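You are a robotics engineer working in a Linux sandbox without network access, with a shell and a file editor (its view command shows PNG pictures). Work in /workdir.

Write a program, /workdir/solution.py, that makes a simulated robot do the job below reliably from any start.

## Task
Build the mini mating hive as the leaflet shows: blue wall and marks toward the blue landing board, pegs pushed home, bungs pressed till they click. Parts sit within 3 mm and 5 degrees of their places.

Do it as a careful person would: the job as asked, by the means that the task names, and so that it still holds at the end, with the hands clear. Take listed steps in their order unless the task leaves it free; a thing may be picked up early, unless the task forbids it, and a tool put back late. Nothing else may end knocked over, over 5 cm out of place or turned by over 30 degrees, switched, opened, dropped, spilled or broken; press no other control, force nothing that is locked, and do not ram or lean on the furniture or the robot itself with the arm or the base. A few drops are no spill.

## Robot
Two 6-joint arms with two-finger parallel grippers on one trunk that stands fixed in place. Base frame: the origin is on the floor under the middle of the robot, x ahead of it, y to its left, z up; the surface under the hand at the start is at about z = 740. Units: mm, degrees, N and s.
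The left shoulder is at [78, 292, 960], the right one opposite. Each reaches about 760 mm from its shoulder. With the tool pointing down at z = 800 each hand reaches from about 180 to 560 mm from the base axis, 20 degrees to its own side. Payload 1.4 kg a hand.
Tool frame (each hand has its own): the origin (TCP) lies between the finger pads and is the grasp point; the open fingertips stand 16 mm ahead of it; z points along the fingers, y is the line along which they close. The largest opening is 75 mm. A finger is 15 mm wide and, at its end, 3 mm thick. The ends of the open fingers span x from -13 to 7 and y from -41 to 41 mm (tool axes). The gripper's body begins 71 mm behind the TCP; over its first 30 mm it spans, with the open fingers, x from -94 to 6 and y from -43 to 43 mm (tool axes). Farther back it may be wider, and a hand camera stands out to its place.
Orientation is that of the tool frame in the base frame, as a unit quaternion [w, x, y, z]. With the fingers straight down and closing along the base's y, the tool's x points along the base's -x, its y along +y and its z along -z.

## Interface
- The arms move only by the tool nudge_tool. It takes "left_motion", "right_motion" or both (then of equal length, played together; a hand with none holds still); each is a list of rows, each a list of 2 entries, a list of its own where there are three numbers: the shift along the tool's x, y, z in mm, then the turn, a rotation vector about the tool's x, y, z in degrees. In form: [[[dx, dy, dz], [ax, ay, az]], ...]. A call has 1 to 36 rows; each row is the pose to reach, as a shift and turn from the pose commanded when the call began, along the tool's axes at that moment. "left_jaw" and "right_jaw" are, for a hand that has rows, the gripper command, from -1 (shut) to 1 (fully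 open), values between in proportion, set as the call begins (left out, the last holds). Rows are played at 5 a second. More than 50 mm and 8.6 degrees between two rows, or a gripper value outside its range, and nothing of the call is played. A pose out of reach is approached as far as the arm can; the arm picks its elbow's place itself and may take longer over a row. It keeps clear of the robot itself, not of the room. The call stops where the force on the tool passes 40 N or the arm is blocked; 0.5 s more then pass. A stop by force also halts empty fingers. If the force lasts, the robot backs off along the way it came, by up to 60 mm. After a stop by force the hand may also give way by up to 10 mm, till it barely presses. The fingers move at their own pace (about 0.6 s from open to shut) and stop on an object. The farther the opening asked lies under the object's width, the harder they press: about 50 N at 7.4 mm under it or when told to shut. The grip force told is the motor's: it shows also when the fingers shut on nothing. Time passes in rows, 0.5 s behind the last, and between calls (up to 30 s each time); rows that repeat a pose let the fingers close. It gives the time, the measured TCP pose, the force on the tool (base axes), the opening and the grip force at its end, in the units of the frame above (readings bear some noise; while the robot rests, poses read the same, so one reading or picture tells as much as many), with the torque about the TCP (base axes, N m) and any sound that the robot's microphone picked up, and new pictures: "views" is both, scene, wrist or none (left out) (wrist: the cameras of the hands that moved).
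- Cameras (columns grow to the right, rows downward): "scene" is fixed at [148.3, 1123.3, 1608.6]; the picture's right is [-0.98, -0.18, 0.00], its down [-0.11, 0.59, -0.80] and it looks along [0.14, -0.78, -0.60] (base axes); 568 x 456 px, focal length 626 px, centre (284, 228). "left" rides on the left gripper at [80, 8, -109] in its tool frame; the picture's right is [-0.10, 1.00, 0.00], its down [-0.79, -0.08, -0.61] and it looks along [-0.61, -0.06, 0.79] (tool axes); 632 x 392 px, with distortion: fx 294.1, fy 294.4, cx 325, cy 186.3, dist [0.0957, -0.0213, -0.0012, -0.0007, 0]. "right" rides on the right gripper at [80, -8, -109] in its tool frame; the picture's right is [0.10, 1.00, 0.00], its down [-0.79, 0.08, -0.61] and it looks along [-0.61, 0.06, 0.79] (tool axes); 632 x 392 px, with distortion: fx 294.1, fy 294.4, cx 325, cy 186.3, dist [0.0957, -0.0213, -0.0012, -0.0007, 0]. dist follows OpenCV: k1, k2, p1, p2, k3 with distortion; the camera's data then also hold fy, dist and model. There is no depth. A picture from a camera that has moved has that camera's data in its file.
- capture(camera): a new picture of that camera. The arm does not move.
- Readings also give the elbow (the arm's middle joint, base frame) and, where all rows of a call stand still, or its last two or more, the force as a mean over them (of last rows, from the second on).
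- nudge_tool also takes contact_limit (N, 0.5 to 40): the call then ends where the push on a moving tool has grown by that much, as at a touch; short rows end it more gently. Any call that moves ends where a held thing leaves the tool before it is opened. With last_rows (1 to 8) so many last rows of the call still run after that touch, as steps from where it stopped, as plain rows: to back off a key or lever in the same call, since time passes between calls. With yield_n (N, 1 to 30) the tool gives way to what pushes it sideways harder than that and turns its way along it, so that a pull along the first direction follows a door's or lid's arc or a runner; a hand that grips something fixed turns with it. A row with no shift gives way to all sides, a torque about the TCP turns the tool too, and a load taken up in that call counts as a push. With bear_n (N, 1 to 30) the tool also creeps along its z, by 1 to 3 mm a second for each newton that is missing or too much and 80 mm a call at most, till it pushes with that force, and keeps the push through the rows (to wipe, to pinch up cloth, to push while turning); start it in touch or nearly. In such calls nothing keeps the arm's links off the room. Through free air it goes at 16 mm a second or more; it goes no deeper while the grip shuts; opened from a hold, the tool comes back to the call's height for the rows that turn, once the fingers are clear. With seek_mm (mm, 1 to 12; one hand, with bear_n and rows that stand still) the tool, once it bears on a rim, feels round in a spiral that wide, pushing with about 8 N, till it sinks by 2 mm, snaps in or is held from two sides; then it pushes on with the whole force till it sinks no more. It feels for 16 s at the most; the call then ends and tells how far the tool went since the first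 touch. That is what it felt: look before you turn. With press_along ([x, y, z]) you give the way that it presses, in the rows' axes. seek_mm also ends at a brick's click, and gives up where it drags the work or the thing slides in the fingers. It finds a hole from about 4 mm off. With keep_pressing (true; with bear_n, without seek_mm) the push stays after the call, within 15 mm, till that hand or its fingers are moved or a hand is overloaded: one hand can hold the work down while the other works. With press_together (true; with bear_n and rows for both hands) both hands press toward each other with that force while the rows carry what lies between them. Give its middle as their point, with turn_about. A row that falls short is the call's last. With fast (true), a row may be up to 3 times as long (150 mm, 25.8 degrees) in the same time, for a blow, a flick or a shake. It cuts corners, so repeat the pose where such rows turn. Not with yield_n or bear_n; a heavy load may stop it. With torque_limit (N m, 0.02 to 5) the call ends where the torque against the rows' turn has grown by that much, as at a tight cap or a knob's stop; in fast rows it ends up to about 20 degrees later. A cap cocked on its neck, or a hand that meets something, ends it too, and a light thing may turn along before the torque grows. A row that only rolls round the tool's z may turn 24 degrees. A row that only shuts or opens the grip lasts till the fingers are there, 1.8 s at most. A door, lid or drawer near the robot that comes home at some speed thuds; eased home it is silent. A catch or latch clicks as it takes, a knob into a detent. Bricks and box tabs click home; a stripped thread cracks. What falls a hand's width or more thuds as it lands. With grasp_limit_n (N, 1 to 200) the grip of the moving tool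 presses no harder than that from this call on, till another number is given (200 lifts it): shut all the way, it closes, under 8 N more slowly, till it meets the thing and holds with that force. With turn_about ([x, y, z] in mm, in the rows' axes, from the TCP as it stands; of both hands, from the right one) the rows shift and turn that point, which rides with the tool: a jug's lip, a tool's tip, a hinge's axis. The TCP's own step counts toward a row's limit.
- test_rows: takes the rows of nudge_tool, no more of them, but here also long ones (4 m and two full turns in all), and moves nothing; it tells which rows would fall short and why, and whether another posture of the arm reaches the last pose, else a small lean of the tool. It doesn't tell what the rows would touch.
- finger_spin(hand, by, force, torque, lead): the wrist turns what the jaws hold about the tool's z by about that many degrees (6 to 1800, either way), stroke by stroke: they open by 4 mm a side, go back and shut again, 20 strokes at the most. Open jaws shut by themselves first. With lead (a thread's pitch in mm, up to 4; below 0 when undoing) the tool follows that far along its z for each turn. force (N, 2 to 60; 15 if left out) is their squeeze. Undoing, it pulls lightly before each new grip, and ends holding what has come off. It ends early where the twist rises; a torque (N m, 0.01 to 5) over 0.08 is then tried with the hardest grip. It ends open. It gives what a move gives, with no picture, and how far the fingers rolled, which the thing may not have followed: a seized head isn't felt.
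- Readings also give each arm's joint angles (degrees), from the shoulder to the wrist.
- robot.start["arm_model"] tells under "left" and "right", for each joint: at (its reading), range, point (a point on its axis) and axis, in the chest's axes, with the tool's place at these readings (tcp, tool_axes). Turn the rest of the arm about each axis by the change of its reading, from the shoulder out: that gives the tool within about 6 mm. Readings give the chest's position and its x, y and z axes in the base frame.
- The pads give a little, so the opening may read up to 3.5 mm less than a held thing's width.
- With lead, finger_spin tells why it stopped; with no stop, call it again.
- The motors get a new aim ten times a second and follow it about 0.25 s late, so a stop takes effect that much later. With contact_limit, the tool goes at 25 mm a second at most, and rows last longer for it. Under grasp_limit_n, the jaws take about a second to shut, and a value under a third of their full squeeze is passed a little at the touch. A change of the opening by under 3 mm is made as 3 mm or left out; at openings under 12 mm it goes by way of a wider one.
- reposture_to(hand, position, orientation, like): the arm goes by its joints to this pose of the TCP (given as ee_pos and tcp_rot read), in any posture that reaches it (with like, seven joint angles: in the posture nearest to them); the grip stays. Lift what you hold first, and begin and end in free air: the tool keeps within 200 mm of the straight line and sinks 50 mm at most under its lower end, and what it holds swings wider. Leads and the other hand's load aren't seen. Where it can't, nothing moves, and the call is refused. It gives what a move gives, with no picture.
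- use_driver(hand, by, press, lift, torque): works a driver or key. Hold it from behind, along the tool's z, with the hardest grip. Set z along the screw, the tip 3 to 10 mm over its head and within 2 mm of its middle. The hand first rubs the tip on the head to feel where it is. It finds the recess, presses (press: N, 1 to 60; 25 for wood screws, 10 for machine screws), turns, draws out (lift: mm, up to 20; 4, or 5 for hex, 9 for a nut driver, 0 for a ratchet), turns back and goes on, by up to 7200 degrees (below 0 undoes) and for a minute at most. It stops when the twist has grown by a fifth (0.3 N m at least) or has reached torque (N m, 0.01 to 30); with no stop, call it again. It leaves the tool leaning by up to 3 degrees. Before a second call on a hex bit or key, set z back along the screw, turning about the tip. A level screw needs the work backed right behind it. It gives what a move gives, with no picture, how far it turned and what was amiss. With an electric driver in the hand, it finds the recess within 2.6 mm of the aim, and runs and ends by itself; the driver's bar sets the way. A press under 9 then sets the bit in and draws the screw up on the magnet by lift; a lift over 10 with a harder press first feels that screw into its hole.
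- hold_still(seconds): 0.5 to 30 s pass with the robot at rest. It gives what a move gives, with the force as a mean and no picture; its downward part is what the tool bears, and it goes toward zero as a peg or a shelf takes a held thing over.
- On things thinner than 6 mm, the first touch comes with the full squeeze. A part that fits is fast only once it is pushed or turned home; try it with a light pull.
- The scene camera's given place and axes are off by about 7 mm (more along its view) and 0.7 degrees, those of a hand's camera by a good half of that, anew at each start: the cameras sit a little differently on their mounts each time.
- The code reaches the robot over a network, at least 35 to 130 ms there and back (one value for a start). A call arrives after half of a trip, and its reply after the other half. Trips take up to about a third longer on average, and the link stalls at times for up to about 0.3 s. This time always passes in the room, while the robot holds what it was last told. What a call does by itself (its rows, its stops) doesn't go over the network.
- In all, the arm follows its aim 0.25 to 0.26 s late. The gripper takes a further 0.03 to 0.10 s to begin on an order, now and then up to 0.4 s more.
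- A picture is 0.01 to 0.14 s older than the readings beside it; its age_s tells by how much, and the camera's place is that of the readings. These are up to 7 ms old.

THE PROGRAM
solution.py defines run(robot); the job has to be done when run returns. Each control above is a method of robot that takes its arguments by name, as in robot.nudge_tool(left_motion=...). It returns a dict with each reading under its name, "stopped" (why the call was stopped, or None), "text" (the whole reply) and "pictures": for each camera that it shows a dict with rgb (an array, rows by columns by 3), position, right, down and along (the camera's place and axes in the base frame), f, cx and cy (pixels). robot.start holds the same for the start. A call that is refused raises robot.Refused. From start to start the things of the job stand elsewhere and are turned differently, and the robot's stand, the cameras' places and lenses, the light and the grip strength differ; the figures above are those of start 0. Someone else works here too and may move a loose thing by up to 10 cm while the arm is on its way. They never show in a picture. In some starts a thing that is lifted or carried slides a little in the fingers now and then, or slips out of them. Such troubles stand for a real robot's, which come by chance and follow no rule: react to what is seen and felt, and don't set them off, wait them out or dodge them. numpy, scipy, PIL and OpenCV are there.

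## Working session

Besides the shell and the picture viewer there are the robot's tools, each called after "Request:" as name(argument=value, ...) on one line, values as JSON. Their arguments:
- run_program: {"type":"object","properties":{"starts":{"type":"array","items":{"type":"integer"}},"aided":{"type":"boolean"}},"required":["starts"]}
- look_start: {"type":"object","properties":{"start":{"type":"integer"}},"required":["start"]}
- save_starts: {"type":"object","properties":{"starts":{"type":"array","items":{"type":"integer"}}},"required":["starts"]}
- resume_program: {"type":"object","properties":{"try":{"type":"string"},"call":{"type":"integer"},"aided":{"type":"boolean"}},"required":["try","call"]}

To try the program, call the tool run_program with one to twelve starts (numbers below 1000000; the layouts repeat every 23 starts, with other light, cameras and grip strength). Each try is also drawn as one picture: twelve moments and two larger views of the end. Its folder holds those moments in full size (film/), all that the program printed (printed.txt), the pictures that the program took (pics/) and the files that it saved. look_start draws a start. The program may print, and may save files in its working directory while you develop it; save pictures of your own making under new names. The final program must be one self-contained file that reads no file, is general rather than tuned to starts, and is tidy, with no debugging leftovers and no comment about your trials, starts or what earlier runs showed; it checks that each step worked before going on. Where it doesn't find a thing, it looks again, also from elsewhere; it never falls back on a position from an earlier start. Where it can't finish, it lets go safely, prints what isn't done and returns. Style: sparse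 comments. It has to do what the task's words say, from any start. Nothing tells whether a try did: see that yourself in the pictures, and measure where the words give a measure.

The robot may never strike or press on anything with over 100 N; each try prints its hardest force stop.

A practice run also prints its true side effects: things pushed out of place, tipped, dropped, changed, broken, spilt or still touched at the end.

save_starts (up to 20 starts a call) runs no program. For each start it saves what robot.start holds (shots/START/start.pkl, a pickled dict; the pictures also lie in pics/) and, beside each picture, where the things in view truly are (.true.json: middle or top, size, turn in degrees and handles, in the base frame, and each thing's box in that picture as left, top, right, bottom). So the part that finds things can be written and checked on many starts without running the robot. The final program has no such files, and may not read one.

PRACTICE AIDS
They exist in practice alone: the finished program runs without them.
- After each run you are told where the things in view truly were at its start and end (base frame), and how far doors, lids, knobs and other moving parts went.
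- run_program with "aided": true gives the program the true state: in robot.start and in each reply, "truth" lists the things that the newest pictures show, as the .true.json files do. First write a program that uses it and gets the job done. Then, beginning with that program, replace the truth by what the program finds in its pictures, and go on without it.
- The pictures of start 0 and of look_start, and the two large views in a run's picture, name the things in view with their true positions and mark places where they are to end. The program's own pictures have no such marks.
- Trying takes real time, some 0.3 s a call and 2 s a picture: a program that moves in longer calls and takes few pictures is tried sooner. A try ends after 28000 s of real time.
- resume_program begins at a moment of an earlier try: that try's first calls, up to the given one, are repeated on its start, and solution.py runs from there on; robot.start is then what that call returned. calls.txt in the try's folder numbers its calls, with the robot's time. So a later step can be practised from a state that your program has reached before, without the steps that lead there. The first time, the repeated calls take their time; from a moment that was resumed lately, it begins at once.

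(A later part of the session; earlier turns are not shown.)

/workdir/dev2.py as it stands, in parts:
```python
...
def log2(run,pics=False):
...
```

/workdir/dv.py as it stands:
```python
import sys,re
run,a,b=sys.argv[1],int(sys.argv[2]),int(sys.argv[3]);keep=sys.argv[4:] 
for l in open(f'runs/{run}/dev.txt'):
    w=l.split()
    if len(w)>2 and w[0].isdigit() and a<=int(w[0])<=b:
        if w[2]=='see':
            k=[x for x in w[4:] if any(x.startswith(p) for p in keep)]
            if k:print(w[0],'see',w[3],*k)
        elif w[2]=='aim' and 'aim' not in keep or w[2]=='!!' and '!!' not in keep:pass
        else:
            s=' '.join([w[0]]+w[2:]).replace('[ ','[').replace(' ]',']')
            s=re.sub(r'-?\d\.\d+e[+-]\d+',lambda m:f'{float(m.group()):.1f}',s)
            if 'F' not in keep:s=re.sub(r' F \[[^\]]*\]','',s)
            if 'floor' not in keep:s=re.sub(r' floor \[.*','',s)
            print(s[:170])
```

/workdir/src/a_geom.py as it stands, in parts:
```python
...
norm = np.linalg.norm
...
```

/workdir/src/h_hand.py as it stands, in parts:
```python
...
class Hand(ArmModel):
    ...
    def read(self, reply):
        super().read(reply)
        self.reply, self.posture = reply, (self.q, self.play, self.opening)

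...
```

```bash
cd /workdir && python3 dv.py 026_start38 0 60 2>&1 | cut -c1-220 | head -60; ls runs/026_start38 | head; cat tr.py; cat pv.py
```

```text
42 search wall rack 0.84 False [513. 428. 740.] [0. 0. -77.]
42 search frame rack 0.81 False [527. -94. 740.] [0. 0. -85.]
42 search lid 0.9 False [347. 436. 740.] [-0. -0. -90.]
42 search cover 0.91 False [355. -260. 740.] [0. 0. 90.]
42 search cup 0.76 False [613. -233. 740.] [0. 0. 124.]
42 search ladder 0.69 False [516. -315. 740.] [0. 0. -86.]
42 search screen 0.95 False [338. 243. 740.] [0. 0. 104.]
42 search small rack 0.88 False [330. 121. 740.] [-0. -0. -91.]
42 search yellow slide 0.92 False [305. -58. 742.] [56. 65. 82.]
42 search white slide 0.85 False [327. 156. 757.] [-3. -96. -62.]
42 search bung 0.81 False [514. 303. 752.] [0. -2. -47.]
42 search bung 0.85 False [283. -64. 752.] [-0. 0. -39.]
42 search peg 0.88 False [374. -110. 739.] [-1. 1. 86.]
42 search peg 0.87 False [354. 12. 750.] [0. 0. -91.]
42 CHECKPOINT 0 cpu 71 rss 284
42 aside white slide
42 pick white slide right lay 23.8 lean 0,0 w 3.0 [23. 0. 34. 90. -0. -156.]
47 at grasp [0.7 -0.3 -1. 0.1 0.2 0.1] 25.0
48 width 2.2 3.0 54.2
50 in hand [40.8 -0. 3.3 89.9 -0.3 -155.8]
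50 move white slide right lay 22.8
51 q right [13. 26. 139. -33. 89. -62.]
52 in hand [40.9 -0.1 3.1 89.9 -0.3 -155.9]
53 lowered 1.0 [1.9 -0.6 0.7] [0.1 -0.5 -0.2]
57 CHECKPOINT 0 cpu 81 rss 284
57 pick screen left seat 0.6 lean 0,0 w 7.6 [4. 0. 24. 180. 0. 0.]
calls.txt
cp159.pk
cp191.pk
cp223.pk
cp247.pk
cp271.pk
cp329.pk
cp356.pk
cp393.pk
cp42.pk
exec(open('dev2.py').read())
def rel(t):
    """truth in the floor's frame"""
    f=[x for x in t if x['name']=='hive floor']
    return f[0] if f else None
def show(run,ns,names):
    fl=None;last={}
    for o in log2(run):
        t=o.get('truth')
        if not t: continue
        fl=rel(t) or fl
        if fl is None or not ns(o['n']): continue
        R=rz(fl['yaw']);c=np.array(fl['centre'])+12.5*R[:,0]
        s=' | '.join(f"{x['name'].split()[-1]} {(R.T@(np.array(x['centre'])-c))[:2].round(1)} z{x['foot_top_z'][0]-740:.0f}..{x['foot_top_z'][1]-740:.0f} yaw{(x['yaw']-fl['yaw']+45)%90-45:.0f} t{x['tilt']}" for x in t if any(k in x['name'] for k in names))
        if s and s!=last.get(0): print(o['n'],s)
        last[0]=s
if __name__=='__main__':
    a,b=int(sys.argv[2]),int(sys.argv[3]);show(sys.argv[1],lambda n:a<=n<=b,sys.argv[4:])
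# pv.py RUN call:cam[:x0,y0,x1,y1] ... -> v/a.png
exec(open('dev2.py').read())
run=sys.argv[1];L={o['n']:o for o in log2(run)};ims=[]
for a in sys.argv[2:]:
    w=a.split(':');n=int(w[0]);cam={'l':'left','r':'right','s':'scene'}[w[1]]
    while cam not in L[n]['pictures']:n-=1
    im=pic(run,L[n],cam);im=im['rgb'] if isinstance(im,dict) else im;im=im[:,:,::-1]
    if len(w)>2:x0,y0,x1,y1=map(int,w[2].split(','));im=im[y0:y1,x0:x1]
    s=min(760/im.shape[1],480/im.shape[0]);im=cv2.resize(im,None,fx=s,fy=s,interpolation=cv2.INTER_CUBIC);cv2.putText(im,f'{n}{w[1]}',(5,20),0,.7,(0,255,255),2)
    ims.append(np.pad(im,((0,480-im.shape[0]),(0,760-im.shape[1]),(0,0))))
if len(ims)>1 and len(ims)%2:ims.append(ims[0]*0)
cv2.imwrite('v/a.png',ims[0] if len(ims)==1 else np.vstack([np.hstack(ims[r:r+2]) for r in range(0,len(ims),2)]))
```

```bash
cd /workdir && cat src/l_job.py
```

```text
# ---------------------------------------------------------------- the job

class Builder(Site):
    def __init__(self, robot):
        super().__init__(robot)
        self.unfilled, self.seated, self.tried = list(SEATS), {}, collections.defaultdict(list)
        self.attempts, self.least_purchase, self.clicked = 0, 0, False

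    def holder(self, part):
        return next((hand for hand in self.hands if hand.load is part), None)

    def confirm(self, part, eyes, doubt=DOUBTFUL):
        share = self.look(eyes, *[base for base in self.bases if base is part.parent], part, doubt=doubt)[part]
        if share < part.least:
            raise Mislaid(part)
        return share

    def roomy_opening(self, hand, T, width):
        """How wide the fingers can open round something, at a pose and on the way from it."""
        other, Ts = self.other(hand), np.array([T @ backed(distance) for distance in (0, 15, 30, HOVER)] * 2)
        obstacles = joined([self.obstacles(), other.boxes(other.q)])
        for play in (22, 17, 13):
            if clearance(hand_boxes(Ts, np.repeat([width + play, width + 1.7 * play], 4)), obstacles).min() > .3:
                return min(width + play, 75)
        return width + FINGER_PLAY

    def reach(self, hand, aim, opening, part, eyes):
        """Brings the fingers to a part; aim gives the tool's pose as the part is now thought to lie."""
        def miss(distance):
            return untwist(inv(aim() @ backed(distance)) @ hand.T)

        self.travel(hand, aim() @ backed(HOVER), opening, hand.angles_for(np.array([aim(), pose(60 * UP) @ aim()])))
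        (self.floor if part.parent is self.floor else part).shake(1)
        self.confirm(part, eyes)
        self.tried[part].append(inv(part.T) @ aim())
        for attempt in range(3):
            hand.glide(aim() @ backed(31), free=not attempt)
            part.shake(.3 + attempt)
            self.confirm(part, eyes)
            for _ in range(2):
                if norm(miss(31)[:2]) > 2.2:
                    hand.glide(aim() @ backed(31))
            for _ in range(3):
                hand.glide(aim())
                off = miss(0)
                say("   at grasp", off.round(1), opening)  #dev
                if norm(off[:3]) < 1.7 and norm(off[3:]) < 1.5 or off[2] < -5:
                    break
            if norm(off[:3]) < 3.5:
                return
        hand.glide(aim() @ backed(HOVER), free=False)
        raise Mislaid(part)

    def grasp(self, hand, part, grasp):
        """Closes a hand on a part that lies somewhere or is held by the other hand. Tells whether it has the expected width."""
        def aim():
            return part.T @ grasp.pose @ skewing(grasp.skew)

        giver = self.holder(part)
        low = not giver and np.ptp(apply(part.T, part.shape.vertices)[:, 2]) < 60
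        self.reach(hand, aim, self.roomy_opening(hand, aim(), skewed_width(grasp.width, grasp.skew)), part, [hand, giver] if giver else [hand])
        hand.set_jaw(0, grasp_limit_n=10 if any(grasp.skew) and not low else 200)
        say("   width", hand.opening, grasp.width, hand.reply[hand.name + "_gripper_force"])  #dev
        expected = -4.5 < hand.opening - grasp.width < 3.5 + norm(grasp.skew) / 3
        if hand.empty or not (expected or low and part in self.small_parts):
            self.release(hand, max(grasp.width, hand.opening))
            raise Mislaid(part)
        if giver:
            giver.carry(None)
        hand.carry(part, grasp.width if expected else hand.opening + 1)
        self.attempts, self.least_purchase = 0, min(purchase(part.shape, grasp.pose) / 2.5, 9) * expected
        in_tool = untwist(inv(aim()) @ hand.T) * [1, 0, 1, 0, 1, 0]
        part.reset(hand.T @ inv(grasp.pose @ twist(in_tool)), [.8, .3, .8, .8, 1.2, .6], hand, hand.T)
        if giver:
            self.release(giver, giver.width)
        return expected

    def release(self, hand, width):
        with contextlib.suppress(Trouble):
            hand.relax()
        hand.set_jaw(self.roomy_opening(hand, hand.T, width), grasp_limit_n=200)
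        hand.glide(hand.T @ backed(HOVER))

    def lift(self, hand, swing=np.zeros(3)):
        """Takes a held part up till it is clear. Where the arm is too short for that, it tips the part about its foot."""
        part, axis = hand.load, unit(np.cross(UP, (hand.origin - hand.T)[:3, 3]))
        corners = apply(part.T, part.shape.vertices)
        foot = np.r_[corners[:, :2].mean(0), corners[:, 2].min()]
        for angle in (0, 1.5, 3, 5, 8, 12):
            motion = pose(foot + swing, rot(angle * axis)) @ pose(-foot)
            T = pose(way_out(part.shape, motion @ part.T, UP, self.obstacles(part))) @ motion @ hand.T
            if hand.angles_for(T)[2] > Q_MIN[2] + 2:
                if angle: say("   tipped", angle)  #dev
                return hand.glide(T, free=False)

    def pick(self, hand, part, grasp):
        """A part that swings square in the fingers is lifted so that its foot rises straight out of its rack."""
        rack, heights = part.parent, apply(part.T, part.shape.vertices)[:, 2]
        expected = self.grasp(hand, part, grasp)
        before, after = (apply(hand.T @ inv(grasp.pose @ skewing(skew)), part.shape.vertices) for skew in (grasp.skew, SQUARE))
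        drift = (before - after)[heights < heights.min() + 3, :2].mean(0) * bool(rack or part in self.small_parts)
        self.lift(hand, np.r_[drift, before[:, 2].min() - after[:, 2].min()])
        if any(grasp.skew):
            hand.set_jaw(0, grasp_limit_n=200)
            say("   width", hand.opening)  #dev
        if rack:
            rack.shake(1.5)
        part.loosen(SLIP * 2 + np.r_[0, 0, 0, abs(grasp.skew[0]) / 8, norm(grasp.skew) / 6, abs(grasp.skew[1]) / 8], hand.T)
        if not expected:
            self.review_load(hand)
        self.check_load(hand, [hand])
        if clearance(placed(part.T[None], part.shape.blocks), self.obstacles(part))[0] < 6:
            self.lift(hand)

    def check_load(self, hand, eyes):
        """Looks how the part sits in the fingers, and whether the hive is still in its place. Tells whether the part showed."""
        part = hand.load
        part.shake(.5)
        shares = self.look(eyes, self.floor, part)
        say("   in hand", untwist(part.local).round(1))  #dev
        if hand.empty:
            raise Mislaid(part)
        if shares[self.floor] < self.floor.least - .1:
            raise Mislaid(self.floor)
        shown = not shares[part] < part.least or self.review_load(hand) or shares[part] > .2
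        if purchase(part.shape, inv(part.local)) < self.least_purchase:
            self.attempts, self.least_purchase = 2, 0
            raise Trouble(f"the {part.name} is slipping")
        return shown

    def review_load(self, hand):
        """Looks from the side for a part that has shifted in the fingers."""
        part, last = hand.load, hand.load.T
        views = self.photograph(hand) + self.look_round(part, 0, 0)
        slips = [hand.T @ pose([0, 0, z], ry(a)) @ part.local for a in range(-40, 41, 8) for z in (0, 7)]
        before = self.world.snapshot()
        found = self.search(part, views, [pose(last[2, 3] * UP, last[:3, :3])], apply(last, part.shape.centre), likely=slips)
        found = found and clearance(placed(part.T[None], part.shape.blocks), hand_boxes(hand.T, hand.opening))[0] < 3
        if found:
            part.attach(hand)
            part.least = FAINT if max(difference(part.shape, last, part.T)) < 3 else LIKELY
            say("  slipped by", np.round(difference(part.shape, last, part.T), 1))  #dev
        else:
            self.world.restore(before)
            part.shake(3)
        self.certainty[part] = 1
        return found

    def post_watcher(self, hand, part, poses):
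        """Takes the other hand to where it sees the part at the first of these poses and is clear of all of them."""
        other, tools = self.other(hand), poses @ inv(part.local)
        q = hand.angles_for(np.concatenate([tools, tools @ backed(HOVER)]))
        boxes = hand.boxes(np.vstack([q[np.isfinite(q).all(1)], hand.q]))
        hive = [self.floor] + [body for body in self.seated if body.name in SIDES + ENDS + ("lid",)]
        scenery = [(part.shape, poses[0])] + [(body.shape, body.T) for body in hive] + [(hand.shape, tools[0])] + self.scenery(part, *hive)
        _, T = self.lookout([other], scenery, [(tools[0] @ hand.mount())[:3, 3]], [(boxes[0].reshape(-1, 4, 4), boxes[1].reshape(-1, 3))], backdrop=len(hive))
        if T is None:
            self.park(other)
            return [hand]
        self.travel(other, T)
        return [other, hand]

    def seat_frame(self, seat):
        return self.floor.T @ pose(self.host_offset(seat)) @ seat.pose

    def pinch_home(self, peg, seat):
        """Pushes a peg home by squeezing its head toward the tongue that it goes through."""
        width = 5 - apply(inv(self.seat_frame(seat)) @ peg.T, peg.shape.vertices)[:, 0].min()
        poses = np.array([pose([5 - width / 2, 0, 7.3 + 6 * abs(np.sin(tilt * RAD))], rz(turn) @ ry(tilt) @ DOWN) @ backed(16)
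                          for turn in (90, -90) for tilt in range(-45, 46, 15)])
        costs = np.array([hold_costs(hand, self.seat_frame(seat)[None], poses, np.full(len(poses), width), lifting(0), self.obstacles(peg))[0] + 3 * poses[:, 2, 2]
                          for hand in self.hands])
        if not np.isfinite(costs.min()):
            raise Trouble("the peg cannot be reached")
        hand, chosen = self.hands[costs.min(1).argmin()], poses[costs.min(0).argmin()]
        self.reach(hand, lambda: self.seat_frame(seat) @ chosen, width + 13, peg, [hand])
        hand.set_jaw(0, grasp_limit_n=200)
        hand.set_jaw(0)
        span = hand.opening
        say("   pinched", round(width, 1), span)  #dev
        peg.reset(self.seat_frame(seat) @ pose([min(20 - span, 0), 0, 0]), [1, 1, 1, 1, 1, 1.5], self.floor)
        self.release(hand, span)
        self.confirm(peg, [hand])
        if not 17.5 < span < 21.3:
            raise Trouble("the peg is not home")

    def host_offset(self, seat):
        """How far the parts that a seat fits into stand off their own places, at its mouth."""
        mouth = seat.pose[:3, 3] + max(seat.gates, default=0) * seat.way
        shifts = [apply(part.local @ inv(home), mouth) - mouth for part, home in self.seated.items() if part.name in seat.hosts]
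        return np.mean(shifts, 0) * [1, 1, 0] if shifts else np.zeros(3)

    def is_at(self, part, seat, allowance=0.):
        """Whether a part is at its seat; with an allowance, whether it has got that close on its way in."""
        off = difference(part.shape, seat.pose, inv(self.floor.T) @ part.T, seat.way, allowance)
        if off[0] < 30: say(" deviation", np.round(off, 1), untwist(inv(self.floor.T @ seat.pose) @ part.T).round(1), allowance)  #dev
        return np.less(off, (4.5, 14) if allowance else (2.5, 4)).all()

    def secure(self, part, seat):
        """Tells whether a part is home. A peg that is part way in is pushed home first."""
        if part.name == "peg" and self.is_at(part, seat, 21):
            self.pinch_home(part, seat)
            return True
        if part.name == "bung":
            return self.clicked and self.is_at(part, seat, 3)
        return self.is_at(part, seat)

    def advance(self, part, seat, aside=False):
        """Takes a part one stage toward its seat, or out of the way. One that would not go in is looked at, then grasped anew."""
        hand = self.holder(part)
        if hand and self.attempts == 1:
            self.review_load(hand)
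        planner = Planner(self, part, seat, self.unfilled)
        if not hand:
            move = planner.first_move(aside)
            if not move.kind:
                self.certainty[part] = 0
                raise Trouble(f"the {part.name} cannot be grasped")
            hand = move.details
            say(" pick", part.name, hand.name, move.kind, round(move.cost, 1), "lean", "%d,%d" % move.grasp.skew, "w", move.grasp.width, untwist(move.grasp.pose).round())  #dev
            self.pick(hand, part, move.grasp)
        move = planner.next_move(hand, aside or self.attempts == 2)
        say(" move", part.name, hand.name, move.kind, round(move.cost, 1))  #dev
        self.attempts = (self.attempts + 1) % 3
        if move.kind == "seat":
            drop, turn = move.details
            Fitting(self, hand, self.floor, seat._replace(pose=seat.pose @ turn)).run(drop)
        elif move.kind == "lay":
            Fitting(self, hand, self.room, Seat("table", move.details)).run()
        elif move.kind == "pass":
            self.travel(hand, move.details[0])
            self.grasp(self.other(hand), part, move.details[1])
        else:
            raise Trouble(f"there is no place for the {part.name}")

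    def fallen(self, part):
        """The pose straight below at which a part meets something."""
        falls = np.array([pose(-height * UP) @ part.T for height in range(0, 400, 3)])
        return falls[np.argmax(clearance(placed(falls, part.shape.blocks), self.obstacles(part)) < 0)]

    def recover(self, trouble):
        """Lifts what is still held clear, and looks for what has gone astray."""
        say(" TROUBLE", repr(trouble))  #dev
        lost = [trouble.part] if isinstance(trouble, Mislaid) else []
        for hand, part in [(hand, hand.load) for hand in self.hands if hand.load]:
            hand.set_jaw(0, grasp_limit_n=200)
            if hand.empty:
                hand.carry(None)
                part.reset(self.fallen(part), LOOSE)
                self.certainty[part], lost = 0, [body for body in lost if body is not part]
                say(" DROPPED", part.name)  #dev
            else:
                self.lift(hand)
        for body in lost:
            if self.holder(body):
                self.review_load(self.holder(body))
            else:
                self.certainty[body] = 0

    def refresh(self, body):
        if self.certainty[body] < (.78 if body in self.small_parts else .68) and not self.holder(body):
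            self.certainty[body] = 0
            self.find(body)
            if self.certainty[body] < .6:
                self.find(body)
            self.certainty[body] = 1

    def persist(self, part, done, stage):
        """Repeats a stage with a part until it is done, getting over what goes wrong on the way."""
        trouble = reason = None
        for _ in range(16):
            try:
                if trouble:
                    self.recover(trouble)
                trouble = None
                self.refresh(self.floor)
                self.refresh(part)
                if not self.holder(part) and done():
                    return
                stage()
            except Trouble as new:
                trouble = reason = new
        raise Trouble(f"{reason or 'it does not stay in its place'}")

    def lies_on_something(self, part):
        """Whether a part touches the floor or a part that is needed before it."""
        order = [seat.name for seat in SEATS]
        others = [placed(body.T, body.shape.blocks) for body in self.named(*order[:order.index(part.name)]) + [self.floor] if body.known]
        return clearance(placed(part.T[None], part.shape.blocks), joined(others))[0] < 4

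    def gets_hemmed_in(self, part, seat):
        planner = Planner(self, part, seat, self.unfilled)
        now, later = (min(planner.pick_costs(hand, part.T, obstacles)[0].min() for hand in self.hands) for obstacles in (planner.obstacles, planner.at_seat))
        beside = clearance(placed(part.T[None], part.shape.blocks), placed(self.floor.T, self.floor.shape.blocks), 99)[0] < 90
        return later > min(now + 3, 8 if beside else np.inf)

    def clear_site(self):
        """Moves small parts that lie on the hive's floor or on other parts, or that the walls would put out of reach."""
        for part in self.small_parts[::-1]:
            seat, lay = next(s for s in SEATS if s.name == part.name), part.T
            if self.lies_on_something(part) or self.gets_hemmed_in(part, seat) and Planner(self, part, seat, self.unfilled).first_move(True).kind:
                say("aside", part.name)  #dev
                try:
                    self.persist(part, lambda: gap(lay, part.T)[0] > 25 and not self.lies_on_something(part), lambda: self.advance(part, seat, True))
                except Trouble:
                    if self.holder(part):
                        raise

    def fill(self, seat):
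        """Of like parts it takes the nearest one."""
        part = min((part for part in self.named(seat.name) if part not in self.seated), key=lambda part: norm(part.T[:2, 3]))
        self.tried.clear()
        self.clicked = False
        self.persist(part, lambda: self.secure(part, seat), lambda: self.advance(part, seat))
        part.attach(self.floor)
        self.seated[part] = nearest_turn(part.shape, seat.pose, part.local)
        self.unfilled.pop(0)

    def stand_clear(self):
        """Lays down what is still held and takes the hands away."""
        for hand in self.hands:
            part = hand.load
            if part:
                with contextlib.suppress(Trouble):
                    seat = next(s for s in self.unfilled if s.name == part.name)
                    self.persist(part, lambda: True, lambda: self.advance(part, seat, True))
        for hand in [hand for hand in self.hands if hand.load]:
            with contextlib.suppress(Trouble):
                hand.glide(self.fallen(hand.load) @ inv(hand.load.local), free=False)
            with contextlib.suppress(Trouble):
                hand.carry(None)
                self.release(hand, hand.width)
        for hand in self.hands * 2:
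            with contextlib.suppress(Trouble):
                self.park(hand)
```

```bash
cd /workdir && rm -f v/a.png && python3 pv.py 026_start38 579:r 581:r 583:r 599:r && cat > x3.py <<'E'
exec(open('dev2.py').read())
run=sys.argv[1];last={}
for o in log2(run):
    for x in o.get('truth') or []:
        if any(k in x['name'] for k in sys.argv[2:]):
            s=(tuple(np.round(x['centre'])),round(x['yaw']),x['tilt'])
            p=last.get(x['name'])
            if p is None or norm(np.subtract(p[0],s[0]))>2 or abs(p[1]-s[1])>1: print(o['n'],x['name'],s); last[x['name']]=s
E
python3 x3.py 026_start38 cover rack floor roof lid | head -40; ls runs/026_start38
```

```text
0 hive floor ((np.float64(495.0), np.float64(130.0), np.float64(747.0)), -90, 0)
0 floor screen ((np.float64(340.0), np.float64(241.0), np.float64(750.0)), -76, 0)
0 entrance slide ((np.float64(352.0), np.float64(-52.0), np.float64(744.0)), 99, 77)
0 vent slide ((np.float64(287.0), np.float64(182.0), np.float64(752.0)), -133, 90)
0 inner cover ((np.float64(355.0), np.float64(-260.0), np.float64(751.0)), 90, 0)
49 vent slide ((np.float64(288.0), np.float64(184.0), np.float64(783.0)), -133, 90)
51 vent slide ((np.float64(491.0), np.float64(-229.0), np.float64(771.0)), 154, 89)
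53 vent slide ((np.float64(492.0), np.float64(-231.0), np.float64(752.0)), 154, 89)
64 floor screen ((np.float64(337.0), np.float64(242.0), np.float64(770.0)), -76, 0)
66 floor screen ((np.float64(494.0), np.float64(142.0), np.float64(777.0)), -90, 5)
69 floor screen ((np.float64(492.0), np.float64(139.0), np.float64(775.0)), -90, 4)
71 floor screen ((np.float64(493.0), np.float64(140.0), np.float64(771.0)), -90, 4)
72 floor screen ((np.float64(494.0), np.float64(139.0), np.float64(773.0)), -90, 4)
74 floor screen ((np.float64(491.0), np.float64(140.0), np.float64(766.0)), -90, 4)
78 floor screen ((np.float64(490.0), np.float64(144.0), np.float64(764.0)), -90, 4)
83 floor screen ((np.float64(492.0), np.float64(144.0), np.float64(763.0)), -90, 4)
85 hive floor ((np.float64(496.0), np.float64(132.0), np.float64(747.0)), -90, 0)
85 floor screen ((np.float64(497.0), np.float64(143.0), np.float64(762.0)), -90, 2)
86 floor screen ((np.float64(496.0), np.float64(143.0), np.float64(760.0)), -90, 0)
111 hive lid ((np.float64(348.0), np.float64(435.0), np.float64(753.0)), -90, 0)
480 vent slide ((np.float64(492.0), np.float64(-240.0), np.float64(752.0)), 151, 90)
517 entrance slide ((np.float64(354.0), np.float64(-52.0), np.float64(784.0)), 99, 77)
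519 entrance slide ((np.float64(448.0), np.float64(-60.0), np.float64(926.0)), 165, 43)
528 entrance slide ((np.float64(449.0), np.float64(-62.0), np.float64(927.0)), 164, 43)
529 entrance slide ((np.float64(497.0), np.float64(246.0), np.float64(870.0)), 180, 0)
532 entrance slide ((np.float64(497.0), np.float64(235.0), np.float64(861.0)), 180, 1)
534 entrance slide ((np.float64(496.0), np.float64(234.0), np.float64(842.0)), 180, 1)
536 entrance slide ((np.float64(496.0), np.float64(235.0), np.float64(803.0)), 180, 0)
549 vent slide ((np.float64(491.0), np.float64(-240.0), np.float64(753.0)), 153, 89)
550 vent slide ((np.float64(490.0), np.float64(-240.0), np.float64(773.0)), 153, 89)
552 vent slide ((np.float64(326.0), np.float64(174.0), np.float64(855.0)), 38, 60)
560 vent slide ((np.float64(326.0), np.float64(175.0), np.float64(852.0)), 39, 60)
562 vent slide ((np.float64(494.0), np.float64(-12.0), np.float64(866.0)), -1, 0)
565 vent slide ((np.float64(497.0), np.float64(3.0), np.float64(863.0)), 0, 1)
571 vent slide ((np.float64(496.0), np.float64(3.0), np.float64(841.0)), 0, 1)
573 vent slide ((np.float64(495.0), np.float64(3.0), np.float64(803.0)), 0, 0)
843 inner cover ((np.float64(353.0), np.float64(-262.0), np.float64(765.0)), 90, 3)
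845 inner cover ((np.float64(351.0), np.float64(-265.0), np.float64(777.0)), 89, 7)
846 inner cover ((np.float64(329.0), np.float64(-276.0), np.float64(767.0)), -135, 8)
848 inner cover ((np.float64(338.0), np.float64(-275.0), np.float64(752.0)), -134, 0)
calls.txt
cp159.pk
cp191.pk
cp223.pk
cp247.pk
cp271.pk
cp329.pk
cp356.pk
cp393.pk
cp42.pk
cp433.pk
cp469.pk
cp509.pk
cp540.pk
cp57.pk
cp577.pk
cp881.pk
cp90.pk
dev.txt
film
film.png
log.pk
pics
printed.txt
solution.py
```

View /workdir/v/a.png

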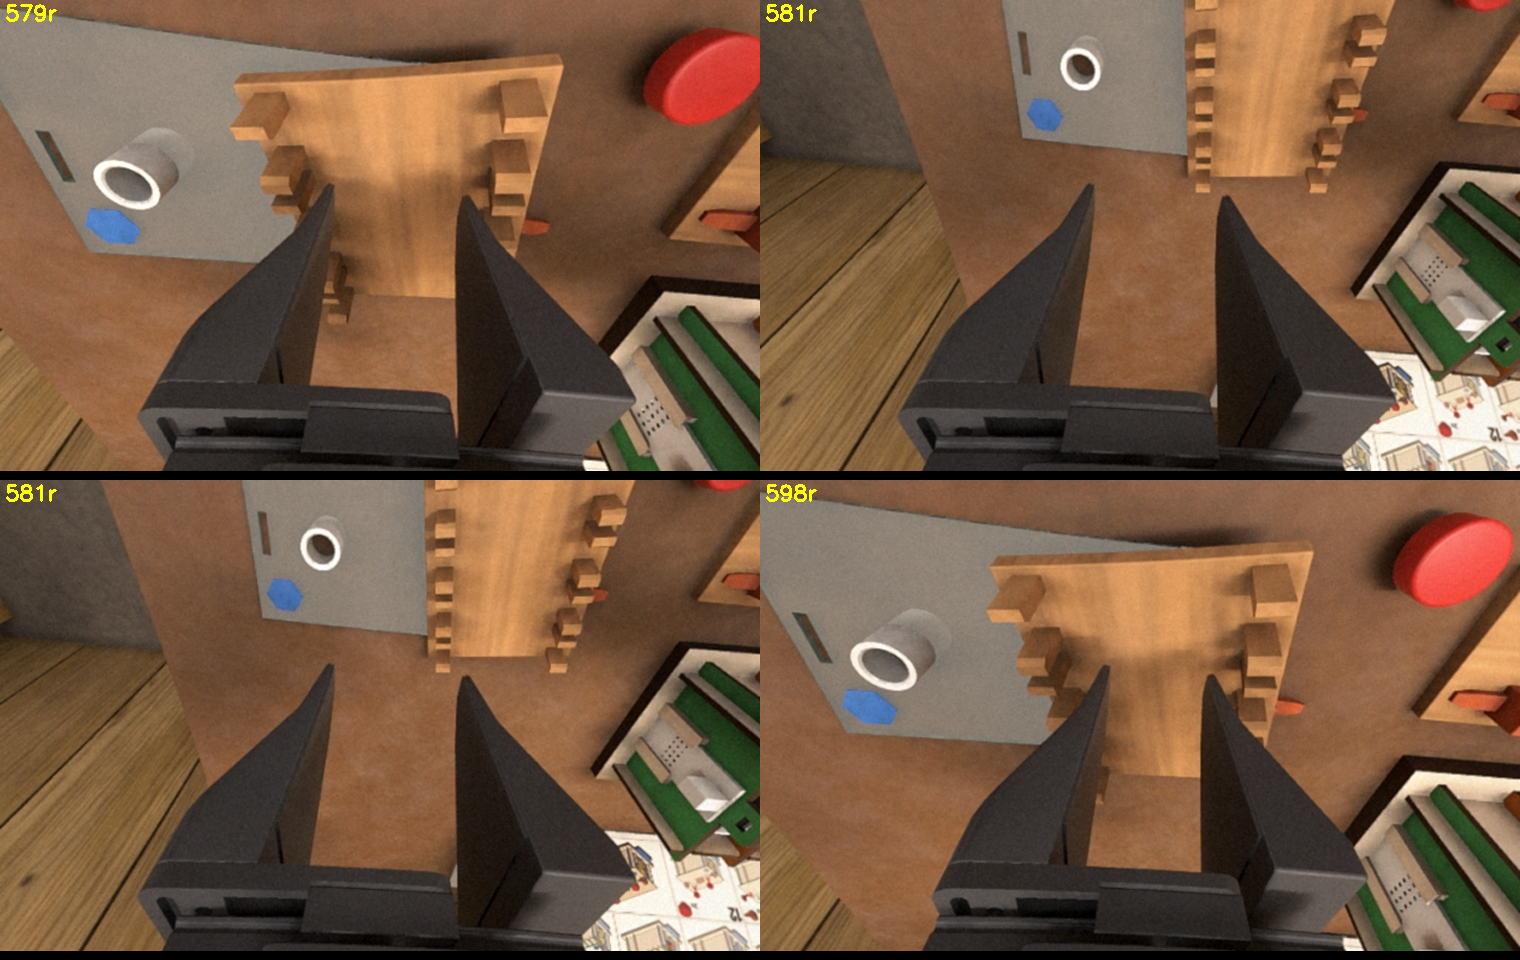

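```bash
cd /workdir && python3 dv.py 026_start38 425 512 2>&1 | cut -c1-200 | grep -v "sweep\|pushed\|PECK" | head -90; cat runs/026_start38/printed.txt | tail -5; grep -n "frame rack\|fra.*rack" runs/026_start38/dev.txt | head; sed -n 1,3p runs/026_start38/dev.txt; cat dv.py
```

```text
425 ENTER frame 13 try 0 ok 7.1 [0.5 1.2 6.7] [0.4 -0.1 -0.1]
426 lowered 5.7 [0.4 3.1 4.9] [0.8 -0.1 0.1]
427 lowered 1.9 [0.2 3.4 1.1] [0.8 -0.1 0.2]
428 pressed 4 1.9 [0.3 3.4 1.2] [0.8 -0.1 0.1]
429 pressed 8 0.7 [0.2 2.3 0.2] [0.6 -0. 0.]
433 deviation [0.5 0.1] [0.5 -0.2 0.1 -0. 0.1 0.] 0.0
433 DONE frame
433 CHECKPOINT 10 cpu 144 rss 284
433 pick frame right seat 16.7 lean 8,0 w 18.0 [1. -0. 82. -156. 0. 90.]
438 at grasp [-2.6 -0.6 0.2 -0. -0.4 -0.1] 33.42554966057339
439 at grasp [-2.2 -1. 0. 0. -0.2 -0.3] 33.42554966057339
440 at grasp [-0.5 -0. 0.3 -0. -0. -0.1] 33.42554966057339
441 width 17.6 18.0 9.3
443 width 16.9
444 in hand [65.8 1.4 40.9 155.9 0.2 -87.9]
444 move frame right seat 2.0
446 q right [54. 52. 50. 33. 136. 34.]
448 in hand [67.8 0.8 40.3 155.2 0.3 -90.]
450 in hand [67.9 0.7 40.2 155.3 0.2 -90.]
450 line 86.7 [-0.9 0.7 86.2] [0.5 0.2 -0.]
451 ENTER frame 78 try 0 ok 74.2 [-1. 0.3 73.8] [0.4 0.4 -0.3]
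453 in hand [68.1 0.7 39.9 155.3 0.2 -89.9]
453 line 17.6 [-1.3 -1.3 17.4] [0.2 0.3 0.4]
458 in hand [68.1 0.7 39.9 155.3 0.2 -89.8]
458 line 15.3 [0.3 -0.8 15.] [0.3 -0.1 0.1]
461 in hand [68. 0.7 39.9 155.4 0.2 -89.8]
461 line 19.6 [-0.3 0.9 19.] [0.6 -0. -0.1]
462 ENTER frame 13 try 0 ok 10.1 [0.5 1.9 9.7] [0.4 -0. -0.3]
463 lowered 8.9 [-2.5 4.2 7.9] [1. 0.9 -0.3]
464 lowered 7.0 [-3.3 2.3 6.2] [0.8 0.9 -0.2]
465 pressed 4 0.0 [-0.9 0.4 -0.2] [0.3 0.2 -0.1]
469 deviation [0.6 0.3] [0.5 -0.2 0.1 0.1 0.0 179.7] 0.0
469 DONE frame
469 CHECKPOINT 11 cpu 148 rss 284
469 pick frame right pass 16.7 lean 8,0 w 12.0 [16. -20. 70. 0. 127. 127.]
474 at grasp [-1. 0.1 0.9 -0. 0.1 -0.1] 36.36658422546168
475 width 11.9 12.0 11.6
477 width 11.0
478 shifted frame [-1.2 1.9 0.3 1.5 -0.1 6.1]
478 in hand [15.7 -69.5 23.8 -1. 129.9 122.2]
479 move frame right pass 6.9
485 at grasp [2.6 0.6 -0.7 0.1 0. -0.1] 40.0
486 at grasp [1.4 0.8 -0.7 -0. -0.1 -0.1] 40.0
487 at grasp [0.4 0.2 -0.7 0. -0.1 -0.] 40.0
488 width 17.2 18.0 53.7
491 move frame left seat 0.2
492 q left [28. 43. 54. 72. 99. 25.]
494 in hand [-6.1 -1.8 79.5 0.1 -164.7 -1.9]
496 in hand [-6.2 -1.8 79.5 0.1 -164.8 -2.0]
496 line 82.8 [2.1 -0.3 82.5] [0.3 -0.1 0.]
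498 in hand [-6.0 -1.8 79.6 0.1 -164.7 -2.0]
498 line 82.8 [0.6 0.3 82.5] [0.4 0.2 -0.]
499 ENTER frame 78 try 0 ok 69.4 [0.4 -1.5 69.2] [-0.2 0.2 -0.1]
501 in hand [-6.2 -1.7 79.4 0.1 -164.8 -2.0]
501 line 15.1 [0.6 -0.9 14.9] [0.1 -0.1 -0.1]
503 in hand [-6.3 -1.7 79.3 0. -164.9 -1.9]
503 line 16.6 [0.3 1. 16.1] [0.5 0. -0.1]
504 ENTER frame 13 try 0 ok 7.5 [-0. 0.7 7.2] [0.4 0.1 -0.]
505 lowered 0.6 [-0.1 -0.4 0.5] [0.1 0. -0.1]
509 deviation [0.4 0.] [-0.4 -0. -0. -0. 0. -0.] 0.0
509 DONE frame
509 CHECKPOINT 12 cpu 156 rss 284
509 pick yellow slide right pass 9.1 lean 0,0 w 40.0 [0. 13. 24. 80. 80. -62.]
Cap()
seated 15 failed [] cpu 457
3:  42    83   search frame rack 0.81 False [527. -94. 740.] [  0.   0. -85.]
620: 587  1265   search frame rack 0.06 True [526. -95. 740.] [  0.   0. -87.]
625: 595  1296   search frame rack 0.04 True [526. -95. 740.] [  0.   0. -87.]
646: 620  1368   search frame rack 0.05 True [527. -95. 740.] [  0.   0. -87.]
649: 654  1457   search frame rack 0.03 False [527. -95. 740.] [  0.   0. -87.]
654: 662  1509   search frame rack 0.02 True [526. -95. 740.] [  0.   0. -87.]
657: 700  1600   search frame rack 0.26 False [550. 373. 740.] [ 0.  0. 10.]
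668: 712  1663   search frame rack 0.04 True [527. -95. 740.] [  0.   0. -87.]
673: 746  1750   search frame rack 0.02 False [527. -95. 740.] [  0.   0. -87.]
678: 755  1804   search frame rack 0.03 True [527. -95. 740.] [  0.   0. -87.]
  42    83    see lllrrllr flo:97/2453
  42    83   search wall rack 0.84 False [513. 428. 740.] [  0.   0. -77.]
  42    83   search frame rack 0.81 False [527. -94. 740.] [  0.   0. -85.]
import sys,re
run,a,b=sys.argv[1],int(sys.argv[2]),int(sys.argv[3]);keep=sys.argv[4:] 
for l in open(f'runs/{run}/dev.txt'):
    w=l.split()
    if len(w)>2 and w[0].isdigit() and a<=int(w[0])<=b:
        if w[2]=='see':
            k=[x for x in w[4:] if any(x.startswith(p) for p in keep)]
            if k:print(w[0],'see',w[3],*k)
        elif w[2]=='aim' and 'aim' not in keep or w[2]=='!!' and '!!' not in keep:pass
        else:
            s=' '.join([w[0]]+w[2:]).replace('[ ','[').replace(' ]',']')
            s=re.sub(r'-?\d\.\d+e[+-]\d+',lambda m:f'{float(m.group()):.1f}',s)
            if 'F' not in keep:s=re.sub(r' F \[[^\]]*\]','',s)
            if 'floor' not in keep:s=re.sub(r' floor \[.*','',s)
            print(s[:170])
```

```bash
cd /workdir && python3 dv.py 026_start38 350 580 fra 2>&1 | grep "see\|pick\|move" | cut -c1-200 | head -90; grep -n "def short" -A6 src/z_log.py src/t14.py
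```

```text
356 see lr frar:87/779 fra5:89/263 fra6:92/168 fra7:89/140 fra8:89/137
356 pick frame right pass 8.5 lean 0,0 w 18.0 [33. -0. 82. -0. -150. -0.]
358 see r frar:90/761 fra5:100/97 fra6:85/181 fra7:96/200 fra8:89/168
360 see r frar:90/820 fra5:100/110 fra6:84/187 fra7:94/232 fra8:93/189
364 see r frar:92/695 fra5:88/107 fra6:92/177 fra7:95/244 fra8:92/209
364 move frame right pass 7.1
367 see lr frar:80/258 fra5:63/182 fra6:85/103
369 see lr frar:79/159 fra5:58/158 fra6:78/32
369 see lr frar:78/225 fra5:62/251 fra6:77/43
375 move frame left seat 0.5
378 see rl frar:97/78 fra5:64/422 fra7:100/21 fra8:96/57
380 see rl frar:98/43 fra5:63/281 fra7:100/9 fra8:97/34
383 see rl fra5:71/219
385 see rl fra5:70/154
393 see rl frar:96/27 fra5:90/193 fra6:100/9 fra7:94/18
393 pick frame right pass 11.5 lean 0,0 w 18.0 [10. 0. 76. 156. 0. -90.]
395 see r frar:66/607 fra6:92/99 fra7:62/159 fra8:64/174
397 see r frar:63/643 fra6:87/86 fra7:57/208 fra8:71/157
401 see r frar:67/337 fra6:62/200 fra7:66/164 fra8:80/129
401 see r frar:68/335 fra6:59/175 fra7:66/164 fra8:81/129
401 move frame right pass 8.0
404 see lr fra5:100/37 fra6:57/201
404 see lr fra5:98/56 fra6:78/301
406 see lr fra5:100/39 fra6:77/251
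412 move frame left seat 0.4
415 see rl frar:90/165 fra5:81/145 fra6:61/363 fra7:95/84 fra8:94/53
415 see rl frar:91/106 fra5:85/118 fra6:61/314 fra7:98/52 fra8:94/34
417 see rl frar:92/89 fra5:82/76 fra6:56/240 fra7:96/46 fra8:97/31
417 see rl frar:91/92 fra5:78/93 fra6:53/305 fra7:96/48 fra8:97/31
419 see rl frar:88/95 fra5:87/75 fra6:58/246 fra7:92/50 fra8:90/31
419 see rl frar:90/93 fra5:82/91 fra6:55/302 fra7:94/50 fra8:93/30
422 see rl frar:89/19 fra5:92/75 fra6:69/113 fra7:89/19
424 see rl frar:92/12 fra5:92/52 fra6:70/97 fra7:92/12
433 see rl frar:93/60 fra5:90/130 fra6:94/125 fra7:96/45 fra8:87/15
433 pick frame right seat 16.7 lean 8,0 w 18.0 [1. -0. 82. -156. 0. 90.]
435 see r frar:71/526 fra7:89/113 fra8:71/195
437 see r frar:68/587 fra7:81/113 fra8:72/220
444 see r frar:15/213 fra7:69/162 fra8:18/159
444 move frame right seat 2.0
448 see lr frar:23/13 fra5:93/130 fra6:95/92 fra7:74/464 fra8:23/13
450 see lr fra5:91/92 fra6:93/68 fra7:74/378
453 see lr frar:39/33 fra5:97/32 fra6:84/98 fra7:71/156 fra8:39/33
458 see lr frar:32/34 fra5:94/32 fra6:77/91 fra7:78/133 fra8:32/34
461 see lr frar:38/34 fra5:84/76 fra6:83/120 fra7:80/151 fra8:38/34
469 see lr frar:31/51 fra5:95/131 fra6:90/135 fra7:82/97 fra8:31/51
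469 pick frame right pass 16.7 lean 8,0 w 12.0 [16. -20. 70. 0. 127. 127.]
471 see r frar:32/725 fra8:88/198
471 see r frar:59/670 fra8:73/233
473 see r frar:35/747 fra8:72/256
473 see r frar:57/688 fra8:64/247
478 see r frar:14/375 fra8:46/334
478 see r frar:13/382 fra8:63/312
479 move frame right pass 6.9
482 see lr frar:0/277 fra8:74/375
484 see lr frar:0/400 fra8:78/337
491 move frame left seat 0.2
494 see rl frar:0/284 fra5:82/152 fra6:73/219 fra7:87/179 fra8:74/390
496 see rl frar:0/285 fra5:85/98 fra6:71/125 fra7:78/124 fra8:67/261
498 see rl frar:0/295 fra5:85/102 fra6:67/132 fra7:85/123 fra8:69/262
501 see rl frar:0/238 fra5:91/214 fra6:82/205 fra7:75/138 fra8:90/170
503 see rl frar:0/232 fra5:92/144 fra6:82/137 fra7:79/91 fra8:89/117
509 see rl frar:0/251 fra5:93/214 fra6:80/235 fra7:89/183 fra8:98/168
509 pick yellow slide right pass 9.1 lean 0,0 w 40.0 [0. 13. 24. 80. 80. -62.]
512 see r frar:0/37
514 see r frar:0/13
518 see r frar:0/23
518 move yellow slide right pass 6.7
521 see lr frar:1/150 fra7:60/15 fra8:67/66
523 see lr frar:1/135 fra6:25/8 fra8:78/27
528 move yellow slide left seat 0.2
531 see rl fra5:94/162 fra6:88/58 fra7:77/61 fra8:86/66
533 see rl fra5:79/326 fra6:86/37 fra7:80/40 fra8:92/40
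535 see rl fra5:82/258 fra6:82/40 fra7:82/38 fra8:84/43
540 see rl fra5:82/368 fra6:87/60 fra7:80/55 fra8:86/66
540 pick white slide left pass 8.4 lean 0,0 w 3.0 [19. 0. 59. -0. -120. -0.]
543 see l frar:0/52
545 see l frar:0/32
545 see l frar:0/32
551 see l frar:0/17
551 see l frar:0/17
551 move white slide left pass 7.4
554 see rl frar:0/10 fra5:69/13 fra6:91/47 fra7:82/106 fra8:86/125
556 see rl fra6:96/28 fra7:81/68 fra8:88/83
561 move white slide right seat 0.9
564 see lr frar:1/305 fra5:98/64 fra6:94/66 fra7:93/61 fra8:81/108
566 see lr frar:2/300 fra5:95/66 fra6:94/66 fra7:95/62 fra8:82/159
568 see lr frar:1/270 fra5:95/43 fra6:95/43 fra7:98/42 fra8:85/136
570 see lr frar:2/296 fra5:98/46 fra6:96/45 fra7:95/43 fra8:82/130
572 see lr frar:1/332 fra5:93/46 fra6:98/43 fra7:95/44 fra8:77/115
577 see lr frar:0/299 fra5:98/65 fra6:98/62 fra7:95/60 fra8:92/63
src/z_log.py:12:def short(b):
src/z_log.py-13-    return "".join(w[:3] for w in b.name.split()[:1]) + (b.name[-4] if "rack" in b.name else "") + str(b.world.bodies.index(b) - 6 if b.name in ("long wall", "frame", "peg", "bung") else "")
src/z_log.py-14-
src/z_log.py-15-
src/z_log.py-16-class Logged:
src/z_log.py-17-    def __init__(self, robot, first=0):
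src/z_log.py-18-        self.robot, self.file, self.start = robot, open("log.pk", "wb"), robot.start
```

```bash
cd /workdir && rm -f v/a.png && python3 pv.py 026_start38 471:r 478:r 482:l 484:r 511:r 513:r
```

```text
(no output)
```

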